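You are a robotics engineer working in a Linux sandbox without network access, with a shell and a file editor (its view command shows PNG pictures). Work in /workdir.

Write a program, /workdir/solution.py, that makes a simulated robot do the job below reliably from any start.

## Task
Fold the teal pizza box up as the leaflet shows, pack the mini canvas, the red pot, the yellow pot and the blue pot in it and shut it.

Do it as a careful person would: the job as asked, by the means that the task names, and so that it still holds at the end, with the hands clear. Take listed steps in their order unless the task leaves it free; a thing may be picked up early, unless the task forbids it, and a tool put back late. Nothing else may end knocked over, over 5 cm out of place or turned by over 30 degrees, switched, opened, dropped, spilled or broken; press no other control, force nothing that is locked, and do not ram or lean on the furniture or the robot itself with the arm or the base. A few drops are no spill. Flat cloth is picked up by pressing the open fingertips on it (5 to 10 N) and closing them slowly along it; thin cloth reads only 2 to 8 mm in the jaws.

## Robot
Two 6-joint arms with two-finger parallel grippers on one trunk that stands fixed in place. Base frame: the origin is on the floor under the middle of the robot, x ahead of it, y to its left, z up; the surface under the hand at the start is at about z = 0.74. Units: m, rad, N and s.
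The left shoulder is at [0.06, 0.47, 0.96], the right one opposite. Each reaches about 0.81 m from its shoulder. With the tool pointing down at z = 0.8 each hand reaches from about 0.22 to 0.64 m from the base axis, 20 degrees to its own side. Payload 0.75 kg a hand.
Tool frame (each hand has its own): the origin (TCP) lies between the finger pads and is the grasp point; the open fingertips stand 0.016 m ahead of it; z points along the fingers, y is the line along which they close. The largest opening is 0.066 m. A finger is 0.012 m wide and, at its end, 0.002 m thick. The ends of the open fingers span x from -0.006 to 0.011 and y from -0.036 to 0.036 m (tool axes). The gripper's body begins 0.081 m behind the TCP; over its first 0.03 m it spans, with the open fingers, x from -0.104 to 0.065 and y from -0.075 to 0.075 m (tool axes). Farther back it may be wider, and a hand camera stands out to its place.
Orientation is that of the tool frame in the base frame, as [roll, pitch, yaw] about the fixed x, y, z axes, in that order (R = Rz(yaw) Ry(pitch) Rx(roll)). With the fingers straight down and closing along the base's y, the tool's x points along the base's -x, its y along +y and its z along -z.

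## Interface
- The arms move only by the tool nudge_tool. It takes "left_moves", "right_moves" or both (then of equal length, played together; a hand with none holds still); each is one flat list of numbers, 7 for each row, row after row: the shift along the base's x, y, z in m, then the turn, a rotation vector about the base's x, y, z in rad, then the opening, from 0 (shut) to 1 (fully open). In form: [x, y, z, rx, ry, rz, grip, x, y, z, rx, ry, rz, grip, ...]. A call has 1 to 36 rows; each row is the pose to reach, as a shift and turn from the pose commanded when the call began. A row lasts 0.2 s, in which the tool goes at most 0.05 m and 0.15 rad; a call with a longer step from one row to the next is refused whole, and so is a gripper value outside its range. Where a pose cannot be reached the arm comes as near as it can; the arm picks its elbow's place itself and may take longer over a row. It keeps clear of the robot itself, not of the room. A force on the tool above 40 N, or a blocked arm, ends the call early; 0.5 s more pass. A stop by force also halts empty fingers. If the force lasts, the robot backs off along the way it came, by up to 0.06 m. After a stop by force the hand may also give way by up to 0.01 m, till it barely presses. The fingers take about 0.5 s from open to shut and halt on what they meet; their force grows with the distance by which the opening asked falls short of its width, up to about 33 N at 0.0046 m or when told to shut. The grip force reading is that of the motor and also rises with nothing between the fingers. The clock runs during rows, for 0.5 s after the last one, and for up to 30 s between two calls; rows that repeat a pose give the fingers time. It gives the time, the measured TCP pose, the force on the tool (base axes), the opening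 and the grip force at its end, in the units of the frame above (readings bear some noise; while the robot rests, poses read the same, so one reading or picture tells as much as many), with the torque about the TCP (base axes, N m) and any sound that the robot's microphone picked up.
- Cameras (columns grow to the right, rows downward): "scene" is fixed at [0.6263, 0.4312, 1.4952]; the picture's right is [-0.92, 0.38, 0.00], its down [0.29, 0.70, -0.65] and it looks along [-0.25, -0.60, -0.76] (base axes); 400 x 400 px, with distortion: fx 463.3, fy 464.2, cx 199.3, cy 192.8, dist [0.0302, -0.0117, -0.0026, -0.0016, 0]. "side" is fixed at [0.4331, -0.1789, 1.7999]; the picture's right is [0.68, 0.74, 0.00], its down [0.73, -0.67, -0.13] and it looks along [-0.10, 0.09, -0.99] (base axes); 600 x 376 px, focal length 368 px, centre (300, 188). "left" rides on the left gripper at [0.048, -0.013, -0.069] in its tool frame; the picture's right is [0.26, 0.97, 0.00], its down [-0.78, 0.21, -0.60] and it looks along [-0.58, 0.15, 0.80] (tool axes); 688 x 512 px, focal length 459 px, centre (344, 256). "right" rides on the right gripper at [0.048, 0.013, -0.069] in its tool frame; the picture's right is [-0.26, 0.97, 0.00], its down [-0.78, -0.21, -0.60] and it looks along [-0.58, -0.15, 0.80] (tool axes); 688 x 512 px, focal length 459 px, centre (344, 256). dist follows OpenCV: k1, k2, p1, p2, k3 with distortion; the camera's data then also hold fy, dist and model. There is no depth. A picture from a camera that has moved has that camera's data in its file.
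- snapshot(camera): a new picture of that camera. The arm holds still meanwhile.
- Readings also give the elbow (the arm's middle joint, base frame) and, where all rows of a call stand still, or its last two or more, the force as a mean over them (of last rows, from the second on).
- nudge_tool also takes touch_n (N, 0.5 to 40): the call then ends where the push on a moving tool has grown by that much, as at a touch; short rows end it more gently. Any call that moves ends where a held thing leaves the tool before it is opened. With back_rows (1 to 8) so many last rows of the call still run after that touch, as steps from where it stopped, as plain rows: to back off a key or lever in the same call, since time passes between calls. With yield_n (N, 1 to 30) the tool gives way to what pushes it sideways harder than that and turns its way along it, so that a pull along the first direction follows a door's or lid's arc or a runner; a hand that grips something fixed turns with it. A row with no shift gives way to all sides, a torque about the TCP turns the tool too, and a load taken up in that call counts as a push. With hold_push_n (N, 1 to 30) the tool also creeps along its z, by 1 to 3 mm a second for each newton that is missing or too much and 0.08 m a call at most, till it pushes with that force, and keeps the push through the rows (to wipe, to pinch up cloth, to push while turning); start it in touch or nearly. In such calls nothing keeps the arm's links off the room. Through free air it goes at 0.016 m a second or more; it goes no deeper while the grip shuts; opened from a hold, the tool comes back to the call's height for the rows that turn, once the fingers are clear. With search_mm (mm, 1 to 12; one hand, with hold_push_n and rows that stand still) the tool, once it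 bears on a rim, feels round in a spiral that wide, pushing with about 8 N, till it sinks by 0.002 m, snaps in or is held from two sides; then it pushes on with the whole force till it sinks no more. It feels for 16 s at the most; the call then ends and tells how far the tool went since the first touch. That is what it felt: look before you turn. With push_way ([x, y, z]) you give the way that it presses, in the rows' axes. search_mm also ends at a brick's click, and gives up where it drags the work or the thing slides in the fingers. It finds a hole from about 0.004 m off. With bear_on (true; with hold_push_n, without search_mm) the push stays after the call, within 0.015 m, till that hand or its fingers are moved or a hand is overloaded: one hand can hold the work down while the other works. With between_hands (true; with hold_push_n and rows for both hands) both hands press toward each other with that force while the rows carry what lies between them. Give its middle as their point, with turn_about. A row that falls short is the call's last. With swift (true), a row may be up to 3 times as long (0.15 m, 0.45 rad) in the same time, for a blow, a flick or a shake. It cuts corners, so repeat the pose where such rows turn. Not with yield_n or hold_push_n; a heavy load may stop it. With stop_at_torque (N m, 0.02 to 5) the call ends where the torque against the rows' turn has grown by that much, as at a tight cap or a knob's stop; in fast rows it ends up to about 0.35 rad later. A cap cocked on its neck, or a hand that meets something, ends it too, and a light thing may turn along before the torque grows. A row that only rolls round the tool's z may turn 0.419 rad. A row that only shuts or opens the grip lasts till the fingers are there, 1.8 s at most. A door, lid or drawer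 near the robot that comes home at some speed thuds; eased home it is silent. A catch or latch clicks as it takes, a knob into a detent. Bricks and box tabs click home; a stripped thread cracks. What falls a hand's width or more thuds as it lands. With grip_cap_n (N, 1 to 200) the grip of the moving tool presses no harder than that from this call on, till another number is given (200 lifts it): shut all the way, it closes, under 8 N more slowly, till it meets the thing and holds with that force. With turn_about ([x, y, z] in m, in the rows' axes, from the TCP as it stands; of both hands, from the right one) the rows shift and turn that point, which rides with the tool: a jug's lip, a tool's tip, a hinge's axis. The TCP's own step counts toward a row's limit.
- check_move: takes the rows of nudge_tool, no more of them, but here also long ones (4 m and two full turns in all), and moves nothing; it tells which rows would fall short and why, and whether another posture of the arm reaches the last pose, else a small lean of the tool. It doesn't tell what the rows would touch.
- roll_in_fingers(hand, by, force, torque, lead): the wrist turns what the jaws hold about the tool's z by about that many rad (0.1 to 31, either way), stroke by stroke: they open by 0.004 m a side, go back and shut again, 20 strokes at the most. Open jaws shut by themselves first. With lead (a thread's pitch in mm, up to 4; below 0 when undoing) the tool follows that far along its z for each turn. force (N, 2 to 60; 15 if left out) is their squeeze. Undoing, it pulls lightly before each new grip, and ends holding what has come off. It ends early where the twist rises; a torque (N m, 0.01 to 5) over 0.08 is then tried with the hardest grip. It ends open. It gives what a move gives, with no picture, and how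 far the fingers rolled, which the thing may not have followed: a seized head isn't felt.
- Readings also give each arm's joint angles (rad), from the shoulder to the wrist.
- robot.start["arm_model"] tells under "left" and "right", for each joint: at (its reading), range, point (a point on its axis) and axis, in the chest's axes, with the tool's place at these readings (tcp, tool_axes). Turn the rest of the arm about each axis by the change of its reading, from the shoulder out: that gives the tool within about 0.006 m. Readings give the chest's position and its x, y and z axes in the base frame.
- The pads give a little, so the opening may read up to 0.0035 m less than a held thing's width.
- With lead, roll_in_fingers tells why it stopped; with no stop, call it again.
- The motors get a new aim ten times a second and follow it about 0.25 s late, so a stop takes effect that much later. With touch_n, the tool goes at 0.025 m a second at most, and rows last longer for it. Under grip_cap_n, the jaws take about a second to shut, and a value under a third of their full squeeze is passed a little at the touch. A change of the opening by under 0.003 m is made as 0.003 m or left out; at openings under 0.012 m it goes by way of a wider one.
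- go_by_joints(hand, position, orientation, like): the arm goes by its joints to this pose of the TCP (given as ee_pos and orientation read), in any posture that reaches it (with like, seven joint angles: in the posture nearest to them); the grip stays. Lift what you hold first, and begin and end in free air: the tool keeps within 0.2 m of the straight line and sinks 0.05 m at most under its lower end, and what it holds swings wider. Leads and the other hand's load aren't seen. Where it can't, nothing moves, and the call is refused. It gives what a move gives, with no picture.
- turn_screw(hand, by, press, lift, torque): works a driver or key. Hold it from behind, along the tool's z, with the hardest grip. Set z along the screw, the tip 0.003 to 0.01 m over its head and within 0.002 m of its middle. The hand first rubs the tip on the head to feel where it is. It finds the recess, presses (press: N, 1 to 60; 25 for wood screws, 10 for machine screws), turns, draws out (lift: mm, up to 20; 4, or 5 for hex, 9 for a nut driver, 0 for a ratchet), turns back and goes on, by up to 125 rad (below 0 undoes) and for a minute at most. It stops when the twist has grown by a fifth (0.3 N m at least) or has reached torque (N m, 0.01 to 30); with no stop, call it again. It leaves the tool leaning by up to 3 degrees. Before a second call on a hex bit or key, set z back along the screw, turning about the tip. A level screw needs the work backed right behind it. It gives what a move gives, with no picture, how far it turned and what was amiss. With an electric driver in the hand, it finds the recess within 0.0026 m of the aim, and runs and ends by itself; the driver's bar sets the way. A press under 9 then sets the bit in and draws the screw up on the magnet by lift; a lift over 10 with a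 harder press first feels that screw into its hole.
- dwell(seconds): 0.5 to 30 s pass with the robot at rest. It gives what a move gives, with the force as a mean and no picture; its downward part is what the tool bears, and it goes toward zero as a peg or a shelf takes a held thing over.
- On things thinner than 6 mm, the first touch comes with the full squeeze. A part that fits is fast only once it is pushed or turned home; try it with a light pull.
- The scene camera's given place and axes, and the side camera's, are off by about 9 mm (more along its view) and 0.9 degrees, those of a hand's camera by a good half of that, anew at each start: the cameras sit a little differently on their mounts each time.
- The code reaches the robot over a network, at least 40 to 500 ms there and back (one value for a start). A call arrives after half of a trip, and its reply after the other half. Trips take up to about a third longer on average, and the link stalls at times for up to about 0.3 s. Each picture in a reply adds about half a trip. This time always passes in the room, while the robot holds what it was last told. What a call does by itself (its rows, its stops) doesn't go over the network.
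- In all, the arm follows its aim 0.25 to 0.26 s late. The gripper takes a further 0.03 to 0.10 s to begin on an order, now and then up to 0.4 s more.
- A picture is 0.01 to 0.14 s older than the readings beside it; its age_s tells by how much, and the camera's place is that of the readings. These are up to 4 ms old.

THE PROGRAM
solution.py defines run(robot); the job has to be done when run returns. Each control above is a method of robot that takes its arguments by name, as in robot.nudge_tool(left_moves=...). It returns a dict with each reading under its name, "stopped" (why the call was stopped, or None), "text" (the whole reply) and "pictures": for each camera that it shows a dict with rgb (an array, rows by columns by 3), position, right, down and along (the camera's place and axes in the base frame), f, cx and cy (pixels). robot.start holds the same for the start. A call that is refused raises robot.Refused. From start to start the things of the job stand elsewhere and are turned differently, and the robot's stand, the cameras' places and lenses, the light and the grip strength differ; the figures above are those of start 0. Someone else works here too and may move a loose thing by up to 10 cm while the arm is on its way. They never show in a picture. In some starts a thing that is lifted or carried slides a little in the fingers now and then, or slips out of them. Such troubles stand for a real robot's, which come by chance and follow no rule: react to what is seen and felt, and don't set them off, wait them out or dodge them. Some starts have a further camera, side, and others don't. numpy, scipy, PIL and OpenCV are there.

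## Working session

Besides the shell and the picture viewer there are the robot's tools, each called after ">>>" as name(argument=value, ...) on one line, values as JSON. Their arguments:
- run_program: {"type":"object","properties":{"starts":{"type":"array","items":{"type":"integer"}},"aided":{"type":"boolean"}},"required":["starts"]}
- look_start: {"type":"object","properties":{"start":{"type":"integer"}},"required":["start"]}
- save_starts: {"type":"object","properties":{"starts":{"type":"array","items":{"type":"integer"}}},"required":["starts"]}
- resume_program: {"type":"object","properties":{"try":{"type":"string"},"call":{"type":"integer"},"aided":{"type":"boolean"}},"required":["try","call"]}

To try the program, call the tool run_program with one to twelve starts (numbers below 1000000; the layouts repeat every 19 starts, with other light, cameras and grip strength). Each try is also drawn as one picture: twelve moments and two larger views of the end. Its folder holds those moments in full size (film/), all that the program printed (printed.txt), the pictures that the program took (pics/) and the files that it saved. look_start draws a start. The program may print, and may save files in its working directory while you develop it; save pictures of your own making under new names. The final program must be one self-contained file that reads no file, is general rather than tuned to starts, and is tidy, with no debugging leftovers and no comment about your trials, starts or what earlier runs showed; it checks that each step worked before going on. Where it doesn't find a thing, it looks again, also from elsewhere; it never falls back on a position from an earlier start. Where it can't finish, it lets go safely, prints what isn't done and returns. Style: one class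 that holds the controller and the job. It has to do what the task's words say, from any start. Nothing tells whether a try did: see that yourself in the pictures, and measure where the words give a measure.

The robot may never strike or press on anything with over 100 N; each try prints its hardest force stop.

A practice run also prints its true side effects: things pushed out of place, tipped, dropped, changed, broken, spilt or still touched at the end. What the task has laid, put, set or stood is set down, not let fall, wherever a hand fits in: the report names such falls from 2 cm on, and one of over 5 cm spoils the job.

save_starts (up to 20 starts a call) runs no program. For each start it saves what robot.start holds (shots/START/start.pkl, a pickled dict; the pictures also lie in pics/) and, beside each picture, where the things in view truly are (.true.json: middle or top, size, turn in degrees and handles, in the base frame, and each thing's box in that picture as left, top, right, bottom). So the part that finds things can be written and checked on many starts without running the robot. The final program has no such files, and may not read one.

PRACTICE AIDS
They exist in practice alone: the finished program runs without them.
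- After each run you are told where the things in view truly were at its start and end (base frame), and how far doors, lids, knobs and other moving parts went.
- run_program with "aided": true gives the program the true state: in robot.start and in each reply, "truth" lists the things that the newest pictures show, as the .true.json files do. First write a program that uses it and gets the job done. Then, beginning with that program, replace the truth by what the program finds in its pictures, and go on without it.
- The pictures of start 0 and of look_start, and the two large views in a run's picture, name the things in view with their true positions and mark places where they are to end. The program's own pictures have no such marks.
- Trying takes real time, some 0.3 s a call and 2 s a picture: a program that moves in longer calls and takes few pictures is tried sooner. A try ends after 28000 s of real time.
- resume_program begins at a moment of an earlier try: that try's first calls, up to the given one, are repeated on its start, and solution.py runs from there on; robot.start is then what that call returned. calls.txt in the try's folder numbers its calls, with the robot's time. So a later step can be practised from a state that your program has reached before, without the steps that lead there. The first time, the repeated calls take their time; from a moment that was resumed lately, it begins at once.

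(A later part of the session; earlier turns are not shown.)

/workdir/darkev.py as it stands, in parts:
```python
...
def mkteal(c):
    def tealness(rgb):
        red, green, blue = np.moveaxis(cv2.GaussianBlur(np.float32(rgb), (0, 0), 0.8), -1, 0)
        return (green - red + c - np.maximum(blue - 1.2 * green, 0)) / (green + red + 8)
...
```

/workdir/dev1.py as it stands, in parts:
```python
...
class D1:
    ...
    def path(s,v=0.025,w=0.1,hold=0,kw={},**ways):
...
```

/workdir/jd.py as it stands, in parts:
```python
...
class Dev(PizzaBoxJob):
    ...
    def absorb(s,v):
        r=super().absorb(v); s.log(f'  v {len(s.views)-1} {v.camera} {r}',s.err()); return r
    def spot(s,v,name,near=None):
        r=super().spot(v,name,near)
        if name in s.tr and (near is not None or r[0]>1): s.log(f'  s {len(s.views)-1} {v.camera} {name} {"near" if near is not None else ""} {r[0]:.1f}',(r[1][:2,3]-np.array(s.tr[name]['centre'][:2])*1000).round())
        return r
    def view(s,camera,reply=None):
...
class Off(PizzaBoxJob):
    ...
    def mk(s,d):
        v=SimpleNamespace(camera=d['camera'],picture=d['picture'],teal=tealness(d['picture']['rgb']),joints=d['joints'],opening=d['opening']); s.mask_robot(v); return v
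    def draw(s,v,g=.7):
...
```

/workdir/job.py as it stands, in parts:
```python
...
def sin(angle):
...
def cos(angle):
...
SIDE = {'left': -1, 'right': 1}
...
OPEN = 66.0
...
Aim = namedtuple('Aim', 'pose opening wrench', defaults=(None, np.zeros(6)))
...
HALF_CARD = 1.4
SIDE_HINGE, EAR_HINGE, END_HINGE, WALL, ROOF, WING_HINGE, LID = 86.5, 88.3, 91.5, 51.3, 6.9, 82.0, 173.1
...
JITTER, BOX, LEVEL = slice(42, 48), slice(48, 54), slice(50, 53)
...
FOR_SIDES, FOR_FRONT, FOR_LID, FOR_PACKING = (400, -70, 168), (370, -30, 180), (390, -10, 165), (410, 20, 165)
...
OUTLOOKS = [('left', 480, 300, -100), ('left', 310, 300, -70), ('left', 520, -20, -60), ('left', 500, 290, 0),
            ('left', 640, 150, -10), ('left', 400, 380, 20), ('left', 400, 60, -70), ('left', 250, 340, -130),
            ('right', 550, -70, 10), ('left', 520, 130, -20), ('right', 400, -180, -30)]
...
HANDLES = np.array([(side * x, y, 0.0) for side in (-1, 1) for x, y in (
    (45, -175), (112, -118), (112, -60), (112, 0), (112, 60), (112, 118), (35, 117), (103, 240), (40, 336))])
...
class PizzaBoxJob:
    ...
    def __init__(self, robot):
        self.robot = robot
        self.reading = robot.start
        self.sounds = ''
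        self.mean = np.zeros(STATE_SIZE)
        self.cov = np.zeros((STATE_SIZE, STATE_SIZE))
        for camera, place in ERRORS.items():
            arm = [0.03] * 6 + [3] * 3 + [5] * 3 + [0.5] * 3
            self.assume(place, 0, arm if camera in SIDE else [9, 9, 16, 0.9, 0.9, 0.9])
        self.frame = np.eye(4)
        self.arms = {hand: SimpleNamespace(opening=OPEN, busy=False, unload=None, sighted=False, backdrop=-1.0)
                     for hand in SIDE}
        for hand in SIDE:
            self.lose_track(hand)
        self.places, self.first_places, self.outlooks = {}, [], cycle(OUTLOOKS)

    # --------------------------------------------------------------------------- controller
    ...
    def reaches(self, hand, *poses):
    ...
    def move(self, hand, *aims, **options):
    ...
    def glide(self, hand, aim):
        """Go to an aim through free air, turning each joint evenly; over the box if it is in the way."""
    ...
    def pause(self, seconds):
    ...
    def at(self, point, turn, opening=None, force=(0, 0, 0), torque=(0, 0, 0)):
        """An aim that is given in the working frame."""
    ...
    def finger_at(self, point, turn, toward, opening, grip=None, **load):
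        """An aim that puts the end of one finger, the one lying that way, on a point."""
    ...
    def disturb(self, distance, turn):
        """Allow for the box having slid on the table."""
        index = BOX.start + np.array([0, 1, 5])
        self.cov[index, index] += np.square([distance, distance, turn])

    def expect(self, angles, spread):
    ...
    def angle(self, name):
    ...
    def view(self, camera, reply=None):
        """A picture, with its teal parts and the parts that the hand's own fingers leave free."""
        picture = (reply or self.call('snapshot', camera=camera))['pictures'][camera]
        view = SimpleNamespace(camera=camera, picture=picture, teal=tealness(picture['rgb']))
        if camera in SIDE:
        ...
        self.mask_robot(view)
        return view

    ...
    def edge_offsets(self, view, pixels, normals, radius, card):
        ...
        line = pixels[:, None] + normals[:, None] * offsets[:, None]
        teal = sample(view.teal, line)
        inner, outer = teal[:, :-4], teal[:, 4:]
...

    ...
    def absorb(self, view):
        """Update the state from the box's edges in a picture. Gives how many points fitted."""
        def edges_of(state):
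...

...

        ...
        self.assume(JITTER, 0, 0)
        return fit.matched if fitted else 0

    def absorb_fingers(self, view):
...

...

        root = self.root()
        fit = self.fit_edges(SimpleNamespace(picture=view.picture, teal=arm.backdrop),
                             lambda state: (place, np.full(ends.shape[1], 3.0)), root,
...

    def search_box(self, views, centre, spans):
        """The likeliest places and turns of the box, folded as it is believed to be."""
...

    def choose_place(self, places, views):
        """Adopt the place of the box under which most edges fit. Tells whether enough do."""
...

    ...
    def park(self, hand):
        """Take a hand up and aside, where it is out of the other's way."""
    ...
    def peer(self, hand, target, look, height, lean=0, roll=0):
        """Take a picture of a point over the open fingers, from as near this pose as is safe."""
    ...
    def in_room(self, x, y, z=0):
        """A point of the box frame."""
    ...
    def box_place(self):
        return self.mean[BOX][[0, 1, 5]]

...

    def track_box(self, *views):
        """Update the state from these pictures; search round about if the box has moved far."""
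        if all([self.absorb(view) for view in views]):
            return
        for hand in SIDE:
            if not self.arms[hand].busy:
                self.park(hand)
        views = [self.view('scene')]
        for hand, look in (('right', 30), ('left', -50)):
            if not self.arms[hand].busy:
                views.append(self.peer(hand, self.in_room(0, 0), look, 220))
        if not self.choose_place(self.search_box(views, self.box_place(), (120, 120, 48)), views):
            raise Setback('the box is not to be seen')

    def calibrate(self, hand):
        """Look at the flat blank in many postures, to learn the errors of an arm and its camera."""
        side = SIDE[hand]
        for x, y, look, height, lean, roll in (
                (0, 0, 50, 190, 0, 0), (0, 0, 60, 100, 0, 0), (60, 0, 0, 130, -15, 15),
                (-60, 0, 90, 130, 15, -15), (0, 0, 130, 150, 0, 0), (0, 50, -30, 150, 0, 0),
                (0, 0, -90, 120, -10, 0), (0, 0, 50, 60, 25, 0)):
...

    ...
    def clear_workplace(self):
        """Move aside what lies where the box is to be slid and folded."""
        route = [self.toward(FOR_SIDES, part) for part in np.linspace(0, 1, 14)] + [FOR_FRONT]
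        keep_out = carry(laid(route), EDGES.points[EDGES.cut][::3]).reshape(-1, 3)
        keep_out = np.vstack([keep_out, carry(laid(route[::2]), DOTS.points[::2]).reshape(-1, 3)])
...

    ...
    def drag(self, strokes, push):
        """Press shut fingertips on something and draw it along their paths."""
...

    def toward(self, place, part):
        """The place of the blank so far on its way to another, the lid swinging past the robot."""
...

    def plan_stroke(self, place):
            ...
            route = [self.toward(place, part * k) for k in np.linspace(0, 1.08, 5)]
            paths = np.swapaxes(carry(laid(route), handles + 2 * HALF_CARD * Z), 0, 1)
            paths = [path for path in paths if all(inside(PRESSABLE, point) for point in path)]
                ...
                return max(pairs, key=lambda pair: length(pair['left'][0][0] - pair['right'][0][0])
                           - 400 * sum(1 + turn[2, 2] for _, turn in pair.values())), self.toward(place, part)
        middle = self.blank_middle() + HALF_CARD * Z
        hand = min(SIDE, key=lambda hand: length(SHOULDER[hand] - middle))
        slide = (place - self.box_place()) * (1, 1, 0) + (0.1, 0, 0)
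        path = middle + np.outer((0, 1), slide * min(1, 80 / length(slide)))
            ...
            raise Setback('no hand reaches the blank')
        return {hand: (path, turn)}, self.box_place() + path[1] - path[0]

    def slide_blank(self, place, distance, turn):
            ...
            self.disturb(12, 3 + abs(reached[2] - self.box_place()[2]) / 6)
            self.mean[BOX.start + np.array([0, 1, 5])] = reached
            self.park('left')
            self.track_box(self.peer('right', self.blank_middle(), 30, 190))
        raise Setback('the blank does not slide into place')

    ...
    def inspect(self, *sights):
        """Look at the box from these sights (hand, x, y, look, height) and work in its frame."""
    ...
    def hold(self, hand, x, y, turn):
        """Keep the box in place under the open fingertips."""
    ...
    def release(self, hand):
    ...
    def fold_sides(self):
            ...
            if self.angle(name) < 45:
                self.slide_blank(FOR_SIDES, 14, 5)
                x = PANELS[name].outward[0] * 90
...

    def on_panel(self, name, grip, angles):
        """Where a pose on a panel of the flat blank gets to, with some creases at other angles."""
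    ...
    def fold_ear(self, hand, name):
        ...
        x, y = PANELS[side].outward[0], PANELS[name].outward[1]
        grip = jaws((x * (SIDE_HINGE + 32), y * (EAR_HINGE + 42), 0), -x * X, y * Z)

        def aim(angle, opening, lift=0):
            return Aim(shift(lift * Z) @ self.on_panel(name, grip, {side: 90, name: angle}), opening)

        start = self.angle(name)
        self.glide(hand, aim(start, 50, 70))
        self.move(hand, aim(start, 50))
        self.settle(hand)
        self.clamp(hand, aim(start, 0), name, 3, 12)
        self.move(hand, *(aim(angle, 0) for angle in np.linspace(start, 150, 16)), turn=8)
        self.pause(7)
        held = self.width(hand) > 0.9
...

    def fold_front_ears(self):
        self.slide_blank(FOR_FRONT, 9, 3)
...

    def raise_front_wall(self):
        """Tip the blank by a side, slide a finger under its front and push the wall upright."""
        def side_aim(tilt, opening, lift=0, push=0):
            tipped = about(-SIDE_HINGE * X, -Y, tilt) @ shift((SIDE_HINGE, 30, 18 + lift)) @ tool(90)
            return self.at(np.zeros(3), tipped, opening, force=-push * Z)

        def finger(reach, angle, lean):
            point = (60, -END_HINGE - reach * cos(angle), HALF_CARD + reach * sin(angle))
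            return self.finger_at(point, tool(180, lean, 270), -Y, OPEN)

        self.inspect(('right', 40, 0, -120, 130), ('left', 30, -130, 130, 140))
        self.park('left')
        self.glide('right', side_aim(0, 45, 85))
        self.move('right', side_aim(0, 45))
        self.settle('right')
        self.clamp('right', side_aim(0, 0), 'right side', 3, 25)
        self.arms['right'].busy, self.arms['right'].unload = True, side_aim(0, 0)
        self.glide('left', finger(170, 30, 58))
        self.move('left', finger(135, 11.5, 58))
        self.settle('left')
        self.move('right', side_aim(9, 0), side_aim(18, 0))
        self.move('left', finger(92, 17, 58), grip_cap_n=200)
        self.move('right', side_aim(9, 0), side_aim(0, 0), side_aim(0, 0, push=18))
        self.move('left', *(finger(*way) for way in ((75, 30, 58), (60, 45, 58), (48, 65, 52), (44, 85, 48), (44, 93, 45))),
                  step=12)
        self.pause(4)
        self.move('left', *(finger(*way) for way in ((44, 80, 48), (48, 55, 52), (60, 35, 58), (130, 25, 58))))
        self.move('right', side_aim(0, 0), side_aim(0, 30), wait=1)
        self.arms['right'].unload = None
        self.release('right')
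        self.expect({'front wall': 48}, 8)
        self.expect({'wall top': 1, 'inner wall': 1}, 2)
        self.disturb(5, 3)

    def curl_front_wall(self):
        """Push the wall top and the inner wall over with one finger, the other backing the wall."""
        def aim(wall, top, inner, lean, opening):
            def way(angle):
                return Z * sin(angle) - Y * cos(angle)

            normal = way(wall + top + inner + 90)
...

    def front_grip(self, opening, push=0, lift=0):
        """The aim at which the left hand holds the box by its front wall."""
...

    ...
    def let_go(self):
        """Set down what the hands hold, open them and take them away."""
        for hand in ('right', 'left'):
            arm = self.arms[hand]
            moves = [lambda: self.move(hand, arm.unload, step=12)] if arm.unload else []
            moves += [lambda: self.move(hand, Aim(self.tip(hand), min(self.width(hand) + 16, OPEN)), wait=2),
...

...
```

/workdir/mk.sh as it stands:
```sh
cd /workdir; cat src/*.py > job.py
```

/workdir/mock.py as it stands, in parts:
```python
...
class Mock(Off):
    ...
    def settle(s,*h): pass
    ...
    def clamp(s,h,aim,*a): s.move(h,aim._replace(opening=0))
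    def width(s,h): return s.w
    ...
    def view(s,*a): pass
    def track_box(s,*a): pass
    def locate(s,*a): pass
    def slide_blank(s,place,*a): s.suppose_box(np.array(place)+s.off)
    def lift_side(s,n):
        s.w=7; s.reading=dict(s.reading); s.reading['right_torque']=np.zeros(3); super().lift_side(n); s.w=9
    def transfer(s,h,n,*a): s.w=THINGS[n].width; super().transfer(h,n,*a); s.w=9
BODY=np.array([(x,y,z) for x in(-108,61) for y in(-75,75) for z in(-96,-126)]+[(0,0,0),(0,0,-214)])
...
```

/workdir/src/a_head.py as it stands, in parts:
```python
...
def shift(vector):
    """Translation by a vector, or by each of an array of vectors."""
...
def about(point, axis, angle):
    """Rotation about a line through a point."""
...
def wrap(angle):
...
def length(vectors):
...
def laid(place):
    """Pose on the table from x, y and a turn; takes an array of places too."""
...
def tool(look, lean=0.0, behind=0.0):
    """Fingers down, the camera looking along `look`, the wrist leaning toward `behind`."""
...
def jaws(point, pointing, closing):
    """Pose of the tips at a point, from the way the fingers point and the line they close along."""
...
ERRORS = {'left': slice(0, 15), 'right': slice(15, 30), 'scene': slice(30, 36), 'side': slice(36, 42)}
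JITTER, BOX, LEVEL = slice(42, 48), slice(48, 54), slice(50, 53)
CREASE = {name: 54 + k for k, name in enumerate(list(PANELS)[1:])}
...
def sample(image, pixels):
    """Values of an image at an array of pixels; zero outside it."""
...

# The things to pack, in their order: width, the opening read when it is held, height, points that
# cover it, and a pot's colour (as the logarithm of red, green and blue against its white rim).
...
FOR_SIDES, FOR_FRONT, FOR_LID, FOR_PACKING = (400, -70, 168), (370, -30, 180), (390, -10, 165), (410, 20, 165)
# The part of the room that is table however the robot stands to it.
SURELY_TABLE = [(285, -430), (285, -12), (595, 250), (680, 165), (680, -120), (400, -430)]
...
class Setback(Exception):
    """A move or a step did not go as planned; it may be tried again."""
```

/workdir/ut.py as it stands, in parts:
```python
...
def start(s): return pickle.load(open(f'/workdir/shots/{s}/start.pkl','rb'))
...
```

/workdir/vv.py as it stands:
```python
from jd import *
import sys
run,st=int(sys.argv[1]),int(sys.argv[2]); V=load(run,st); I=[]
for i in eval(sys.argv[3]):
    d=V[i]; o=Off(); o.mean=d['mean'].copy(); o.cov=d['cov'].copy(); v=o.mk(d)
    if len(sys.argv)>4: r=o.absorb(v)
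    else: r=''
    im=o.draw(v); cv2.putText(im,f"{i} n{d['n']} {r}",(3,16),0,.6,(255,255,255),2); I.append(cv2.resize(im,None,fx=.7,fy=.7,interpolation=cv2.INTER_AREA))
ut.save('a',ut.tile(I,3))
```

```bash
cd /workdir
python - <<'E'
def sub(f,*pairs):
    s=open(f).read()
    for a,b in pairs:
        if isinstance(a,tuple): a=s[s.index(a[0]):s.index(a[1]) if a[1] else None]
        assert s.count(a)==1,(f,a,s.count(a)); s=s.replace(a,b)
    open(f,'w').write(s)
open('/workdir/ed.py','w').write('''def sub(f,*pairs):
    f='/workdir/src/'+f+'.py' if '.' not in f else f
    s=open(f).read()
    for a,b in pairs:
        if isinstance(a,tuple):
            i=s.index(a[0]); a=s[i:s.index(a[1],i) if a[1] else None]
        assert s.count(a)==1,(f,a,s.count(a)); s=s.replace(a,b)
    open(f,'w').write(s)
''')
E
python - <<'E'
from ed import sub
sub('a_head',
(('def tealness(','# The things to pack'),'''def tealness(rgb, shade=0.0):
    """About 0.4 on the card, 0 on grey things and below 0 on wood and on the cut edges.

    In deep shadow the card shows no hue; `shade` lets such darkness count for it.
    """
    red, green, blue = np.moveaxis(cv2.GaussianBlur(np.float32(rgb), (0, 0), 0.8), -1, 0)
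    return (green - red + shade - np.maximum(blue - 1.2 * green, 0)) / (green + red + 8)


'''),
("# The part of the room that is table","""# Between these places the lid swings past the robot's pillar without touching it.
DETOUR = (395, -240, 25), (395, -240, 92)
# The part of the room that is table"""))
sub('b_ctrl',("self.places, self.first_places, self.outlooks = {}, [], cycle(OUTLOOKS)","self.places, self.first_places, self.outlooks = {}, [], cycle(OUTLOOKS)\n        self.suspicions = []"))
sub('c_see',
("teal=tealness(picture['rgb']))","teal=tealness(picture['rgb']),\n                               card=tealness(picture['rgb'], 4))"),
("teal = sample(view.teal, line)","teal = sample(view.card, line)"),
("teal=arm.backdrop)","card=arm.backdrop)"),
("Gives how many points fitted.","Gives how well they fitted."),
("return fit.matched if fitted else 0","return fit.matched * fit.share if fitted else 0"),
(("    def choose_place(","    def spot("),'''    def choose(self, guesses, views, least):
        """Adopt the guess that fits the pictures best, if those of the hands fit so well at least."""
        before, outcomes = (self.mean, self.cov), []
        for guess in guesses:
            self.mean, self.cov = before[0].copy(), before[1].copy()
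            guess()
            fits = [self.absorb(view) * (view.camera in SIDE) for view in views]
            outcomes.append((sum(fits), self.mean, self.cov))
        fit, *after = max(outcomes, key=lambda outcome: outcome[0])
        self.mean, self.cov = after if fit > least else before
        return fit > least

    def choose_place(self, places, views):
        return self.choose([partial(self.suppose_box, place) for place in places], views, 40 * len(views))

'''))
sub('d_look',
(("    def track_box(","    def calibrate("),'''    def track_box(self, *views):
        """Update the state from these pictures; search round about if the box has moved far.

        Crease angles that are suspected besides the expected ones are tried too.
        """
        guesses = [partial(self.expect, angles, 7) for angles in [{}] + self.suspicions]
        if self.choose(guesses, views, 25):
            self.suspicions = []
            return
        sights = [(hand, look) for hand, look in (('right', 30), ('left', -50)) if not self.arms[hand].busy]
        for hand, _ in sights:
            self.park(hand)
        scene = self.view('scene')
        views = [self.peer(hand, self.in_room(0, 0), look, 220) for hand, look in sights]
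        if not (self.choose(guesses, views, 50 * len(views)) or self.choose_place(
                self.search_box([scene, *views], self.box_place(), (120, 120, 48)), views)):
            raise Setback('the box is not to be seen')
        self.suspicions = []

'''))
sub('e_things',
("        route = [self.toward(FOR_SIDES, part) for part in np.linspace(0, 1, 14)] + [FOR_FRONT]\n",
"        stations = self.route() + [FOR_FRONT]\n        route = np.vstack([np.linspace(start, end, 10) for start, end in zip(stations, stations[1:])])\n"),
(("    def toward(","            paths = np.swapaxes"),'''    def route(self):
        """The places through which the flat blank slides to where its sides are raised."""
        x, y, turn = self.box_place()
        turn = wrap(turn - 90) + 90
        detour = DETOUR[int(y < DETOUR[0][1] + 25 and turn > 0):] if turn < 80 else ()
        return [np.array(place, float) for place in ((x, y, turn), *detour, FOR_SIDES)]

    def plan_stroke(self, start, end):
        """Paths for fingertips that bring the blank nearer to a place, and where it will then be."""
        handles = HANDLES if self.angle('left side') + self.angle('right side') < 10 else HANDLES[abs(HANDLES[:, 0]) < 50]
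        for part in np.array([1, 0.6, 0.3]) * min(1, 45 / (abs(end[2] - start[2]) + 1e-6)):
            route = np.linspace(start, start + 1.08 * part * (end - start), 5)
'''),
("self.toward(place, part)\n","start + part * (end - start)\n"),
("slide = (place - self.box_place()) * (1, 1, 0)","slide = (end - start) * (1, 1, 0)"),
("return {hand: (path, turn)}, self.box_place() + path[1] - path[0]","return {hand: (path, turn)}, start + path[1] - path[0]"),
(("    def slide_blank(","            self.mean[BOX.start"),'''    def slide_blank(self):
        """Slide and turn the flat blank to where its sides are raised."""
        for stroke in range(14):
            start, end, *_ = self.route()
            lack, ease = start - FOR_SIDES, 1 + max(stroke - 6, 0) / 6
            if length(lack[:2]) < 14 * ease and abs(lack[2]) < 5 * ease:
                return
            strokes, reached = self.plan_stroke(start, end)
            self.drag(strokes, 8)
            self.disturb(12, 3 + abs(reached[2] - start[2]) / 6)
'''))
sub('f_fold',
("self.slide_blank(FOR_SIDES, 14, 5)","self.slide_blank()"),
(("        grip = jaws((x * (SIDE_HINGE + 32)","        start = self.angle(name)"),'''
        def aim(angle, opening, lift=0):
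            pointing = -x * X * cos(lean) + y * Y * sin(lean)
            grip = jaws((x * (SIDE_HINGE + 32), y * (EAR_HINGE + 42), 0), pointing, y * Z)
            return Aim(shift(lift * Z) @ self.on_panel(name, grip, {side: 90, name: angle}), opening)

        for lean in (0, 4, 8, 12):
            if self.reaches(hand, *(aim(angle, 0).pose for angle in range(0, 151, 25))):
                break
'''),
(("    def fold_front_ears(","        self.park('left')\n        self.hold('right', 0, 120"),'''    def side_grip(self, opening, tilt=0, lift=0, push=0):
        """The aim at which the right hand holds the blank by its near side, tipped up so far."""
        tipped = about(-SIDE_HINGE * X, -Y, tilt) @ shift((SIDE_HINGE, 30, 18 + lift)) @ tool(90)
        return self.at(np.zeros(3), tipped, opening, force=-push * Z)

    def grab_side(self):
        self.park('left')
        self.glide('right', self.side_grip(45, lift=85))
        self.move('right', self.side_grip(45))
        self.settle('right')
        self.clamp('right', self.side_grip(0), 'right side', 3, 25)
        self.arms['right'].busy, self.arms['right'].unload = True, self.side_grip(0)

    def drop_side(self):
        self.move('right', self.side_grip(0), self.side_grip(30), wait=1)
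        self.arms['right'].unload = None
        self.release('right')

    def fold_front_ears(self):
        for _ in range(3):
            lack = self.box_place() - FOR_FRONT
            if length(lack[:2]) > 10 or abs(wrap(lack[2])) > 3:
                self.grab_side()
                self.frame, self.arms['right'].unload = laid(FOR_FRONT), None
                self.move('right', self.side_grip(0), step=10, turn=2)
                self.settle('right')
                self.mean[PLACE] = FOR_FRONT
                self.disturb(5, 3)
                self.drop_side()
            self.inspect(('right', 0, 60, -120, 140), ('left', -50, -100, 150, 150), ('left', 40, -100, 90, 110))
            if length((self.box_place() - FOR_FRONT)[:2]) < 12 and abs(wrap(self.box_place()[2] - FOR_FRONT[2])) < 4:
                break
'''),
(("    def raise_front_wall(","    def front_grip("),'''    def raise_front_wall(self):
        """Tip the blank by a side, slide a finger under its front and push the wall upright."""
        def finger(reach, angle, lean):
            point = (60, -END_HINGE - reach * cos(angle), HALF_CARD + reach * sin(angle))
            return self.finger_at(point, tool(180, lean, 270), -Y, OPEN)

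        self.grab_side()
        self.glide('left', finger(170, 30, 58))
        self.move('left', finger(135, 11.5, 58))
        self.settle('left')
        self.move('right', self.side_grip(0, 9), self.side_grip(0, 18))
        self.move('left', finger(92, 17, 58), grip_cap_n=200)
        self.move('right', self.side_grip(0, 9), self.side_grip(0), self.side_grip(0, push=18))
        self.expect({'front wall': 48}, 6)
        self.suspicions = [{'front wall': 10}]
        self.move('left', *(finger(*way) for way in ((75, 30, 58), (60, 45, 58), (48, 65, 52), (44, 85, 48), (44, 93, 45))),
                  step=12)
        self.pause(4)
        self.move('left', *(finger(*way) for way in ((44, 80, 48), (48, 55, 52), (60, 35, 58), (130, 25, 58))))
        self.drop_side()
        self.expect({'wall top': 1, 'inner wall': 1}, 2)
        self.disturb(5, 3)

    def curl_front_wall(self):
        """Push the wall top and the inner wall over with one finger, the other backing the wall.

        The finger keeps sliding toward the creases, so that the tabs stay clear of the floor.
        """
        def aim(y, height, lean, opening, push=0, press=0):
            return self.finger_at((0, y, height), tool(180, lean, 270), Y, opening, force=(0, push, -press))

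        self.glide('left', aim(-215, 105, 50, 40))
        self.move('left', aim(-195, 58, 50, 40))
        self.suspicions = [{'front wall': 50, 'wall top': top, 'inner wall': inner}
                           for top, inner in ((10, 5), (50, 55))]
        self.expect({'front wall': 90, 'wall top': 75, 'inner wall': 100}, 3)
        for way in ((-150, 72, 50, 50), (-110, 84, 52, 66, 1), (-72, 86, 48, 66, 2.5, 2), (-52, 74, 32, 64, 1.5, 4),
                    (-44, 54, 16, 60, 0, 4.5), (-52, 34, 5, 46, 0, 4), (-63, 27, 0, 32, 0, 2), (-74, 26, 0, 20)):
            self.move('left', aim(*way), step=12, grip_cap_n=200)

    def latch_front_wall(self):
        """Draw the doubled wall down between the jaws and press on its top till the tabs click."""
        def aim(y, height, opening, push=0):
            return self.at((0, y, height), tool(180), opening, force=-push * Z)

        self.sounds = ''
        for _ in range(3):
            for force in (14, 22, 200):
                self.move('left', aim(-87.5, 24, 0), wait=3, grip_cap_n=force)
                if self.width('left') < 12:
                    break
            if not 6 < self.width('left') < 16:
                raise Setback('the front wall is not in the jaws')
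            self.move('left', aim(-87.5, 20, 0, 10), aim(-87.5, 14, 0, 18), aim(-87.5, 10, 0, 18),
                      step=4, wait=2, grip_cap_n=14)
            if self.width('left') < 9.6:
                break
            self.move('left', aim(-87.5, 14, 0), aim(-87.5, 14, 20), aim(-87.5, 24, 20))
        self.move('left', aim(-87.5, 12, 0), aim(-87.5, 12, 30), wait=2)
        self.move('left', aim(-87.5, 75, 30))
        self.release('right')
        self.move('right', self.at((0, 170, 110), tool(-90, 30, 90)))
        self.move('left', aim(-85.5, 75, 0), aim(-85.5, 62, 0), wait=1)
        self.settle('left')
        self.move('left', aim(-85.5, 54, 0, 3), aim(-85.5, 54, 0, 20), step=4, wait=3)
        self.move('left', aim(-85.5, 56, 0), aim(-85.5, 100, 0))
        self.disturb(3, 1)
        if 'click' not in self.sounds:
            raise Setback('the tabs have not clicked')
        self.suspicions = []
        self.expect({'front wall': 89.5, 'wall top': 82, 'inner wall': 97}, 1)

    def fold_front_wall(self):
        self.inspect(('right', 40, 0, -120, 140), ('left', 20, -120, 140, 150))
        if self.angle('front wall') < 30:
            self.raise_front_wall()
            self.inspect(('right', 0, 0, -120, 160), ('left', 0, -120, 150, 150))
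        if self.angle('front wall') < 30:
            raise Setback('the front wall has not come up')
        self.park('left')
        self.hold('right', 0, 55, tool(-90, 30, 90))
        if self.angle('front wall') < 80:
            self.curl_front_wall()
        else:
            self.glide('left', self.front_grip(50, lift=75))
            self.move('left', self.front_grip(50))
        self.latch_front_wall()

'''))
sub('a_head',("JITTER, BOX, LEVEL = slice(42, 48), slice(48, 54), slice(50, 53)","JITTER, BOX, PLACE, LEVEL = slice(42, 48), slice(48, 54), [48, 49, 53], slice(50, 53)"))
sub('c_see',("        index = BOX.start + np.array([0, 1, 5])\n        self.cov[index, index]","        self.cov[PLACE, PLACE]"))
sub('d_look',("self.mean[BOX][[0, 1, 5]]","self.mean[PLACE]"))
sub('e_things',("self.mean[BOX.start + np.array([0, 1, 5])]","self.mean[PLACE]"))
sub('g_end',("        for hand in ('right', 'left'):\n            arm = self.arms[hand]\n            moves","        for hand in sorted(SIDE, key=lambda hand: self.arms[hand].busy):\n            arm = self.arms[hand]\n            moves"))
sub('/workdir/jd.py',("teal=tealness(d['picture']['rgb']),","teal=tealness(d['picture']['rgb']),card=tealness(d['picture']['rgb'],4),"),("{v.camera} {r}'","{v.camera} {r:.0f}'"))
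E
sh mk.sh; sed -i 's/    def slide_blank(s,place,\*a): s.suppose_box(np.array(place)+s.off)/    def slide_blank(s): s.suppose_box(np.array(FOR_SIDES)+s.off)/; s/s.w=THINGS\[n\].width/s.w=THINGS[n].grip/' mock.py; python mock.py; grep -n "toward\|plan_stroke" plan.py src/*.py
```

```text
raising the sides           l rows   74 margins [2.16 0.44 0.83 2.48 0.72 1.51] leaf 316 beam 128 xmax 566 zbody 67
raising the sides           r rows  254 margins [1.93 0.2  0.62 1.76 0.47 2.06] leaf 65 beam -13 xmax 609 zbody 18
turning the front ears in   l rows  202 margins [1.98 0.16 0.49 3.05 0.71 0.25] leaf 265 beam 34 xmax 556 zbody 129
turning the front ears in   r rows  126 margins [1.98 0.56 1.11 2.02 0.45 0.27] leaf 139 beam 19 xmax 459 zbody 59
locking the front wall      l rows  199 margins [2.09 0.39 0.69 1.11 0.44 1.81] leaf 287 beam 52 xmax 523 zbody 44
locking the front wall      r rows  190 margins [1.98 0.52 1.03 2.15 0.44 0.41] leaf 133 beam 19 xmax 463 zbody 59
turning the back ears in    l rows   28 margins [2.11 0.42 0.98 3.05 0.9  2.13] leaf 294 beam 105 xmax 481 zbody 118
turning the back ears in    r rows  175 margins [2.04 0.36 0.89 3.05 0.68 0.33] leaf 117 beam 34 xmax 556 zbody 129
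raising the lid             l rows   36 margins [2.14 0.37 0.94 2.24 0.76 2.16] leaf 274 beam 116 xmax 555 zbody 59
raising the lid             r rows  100 margins [2.12 0.43 0.35 1.61 0.28 1.88] leaf 66 beam 47 xmax 524 zbody 142
folding the wings           l rows    9 margins [2.22 0.38 0.95 2.75 0.84 2.49] leaf 276 beam 140 xmax 546 zbody 96
folding the wings           r rows  119 margins [1.4  0.67 0.64 1.87 0.4  1.96] leaf -22 beam 72 xmax 634 zbody 167
folding the flap            l rows    9 margins [2.21 0.37 0.94 2.78 0.85 2.47] leaf 274 beam 139 xmax 545 zbody 98
folding the flap            r rows   73 margins [2.15 0.41 0.45 1.36 0.07 1.79] leaf 41 beam 24 xmax 527 zbody 104
packing the mini canvas     l rows   98 margins [2.06 0.19 0.53 3.05 0.74 2.05] leaf 258 beam 81 xmax 680 zbody 101
packing the mini canvas     r rows   16 margins [2.17 1.02 1.2  2.91 0.61 2.08] leaf 194 beam 115 xmax 452 zbody 291
packing the red pot         l rows   58 margins [2.11 0.06 0.34 2.82 0.28 2.  ] leaf 219 beam 106 xmax 564 zbody 82
packing the yellow pot      l rows   55 margins [2.22 0.15 0.43 2.85 0.68 2.04] leaf 236 beam 90 xmax 548 zbody 101
packing the blue pot        l rows   55 margins [2.16 0.31 0.53 3.05 0.53 2.11] leaf 270 beam 6 xmax 532 zbody 101
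shutting the box            l rows  138 margins [2.16 0.37 0.86 2.   0.84 2.11] leaf 274 beam 113 xmax 567 zbody 69
shutting the box            r rows  108 margins [2.07 0.57 0.45 1.32 0.47 1.54] leaf 10 beam 1 xmax 498 zbody 32
['locking the front wall: the tabs have not clicked']
src/a_head.py:4:Poses are 4 x 4 matrices. The box frame lies under the middle of the base panel, with y toward
src/a_head.py:116:    """Fingers down, the camera looking along `look`, the wrist leaning toward `behind`."""
src/b_ctrl.py:224:    def finger_at(self, point, turn, toward, opening, grip=None, **load):
src/b_ctrl.py:226:        offset = np.sign(turn[:3, 1] @ toward) * turn[:3, 1] * opening / 2
src/e_things.py:154:    def plan_stroke(self, start, end):
src/e_things.py:184:            strokes, reached = self.plan_stroke(start, end)
src/f_fold.py:259:        The finger keeps sliding toward the creases, so that the tabs stay clear of the floor.
```

```bash
cd /workdir && ls && wc -l src/*.py job.py jd.py && cat solution.py
```

```text
__pycache__
cal.py
cal17.py
chk.py
cover.py
darkev.py
dev0.py
dev1.py
dev2.py
dev3.py
dev4.py
dev5.py
dev6.py
ed.py
err.py
fing.py
fitfing.py
flatfit.py
fric.py
jd.py
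job.py
mk.sh
mock.py
mos.py
pics
plan.py
potdata.py
potev.py
potv.py
reach.py
rep.py
runs
shots
solution.py
src
start0
sv.py
t.py
top.py
ut.py
v
vv.py
   479 src/a_head.py
   237 src/b_ctrl.py
   279 src/c_see.py
   133 src/d_look.py
   191 src/e_things.py
   443 src/f_fold.py
   132 src/g_end.py
  1894 job.py
    85 jd.py
  3873 total
import os,sys; sys.path.insert(0,'/workdir')
os.environ['OMP_NUM_THREADS']=os.environ['OPENBLAS_NUM_THREADS']='1'
from jd import *
cv2.setNumThreads(1)
def run(robot):
    Dev(robot).go(0,99,tries=2)
```

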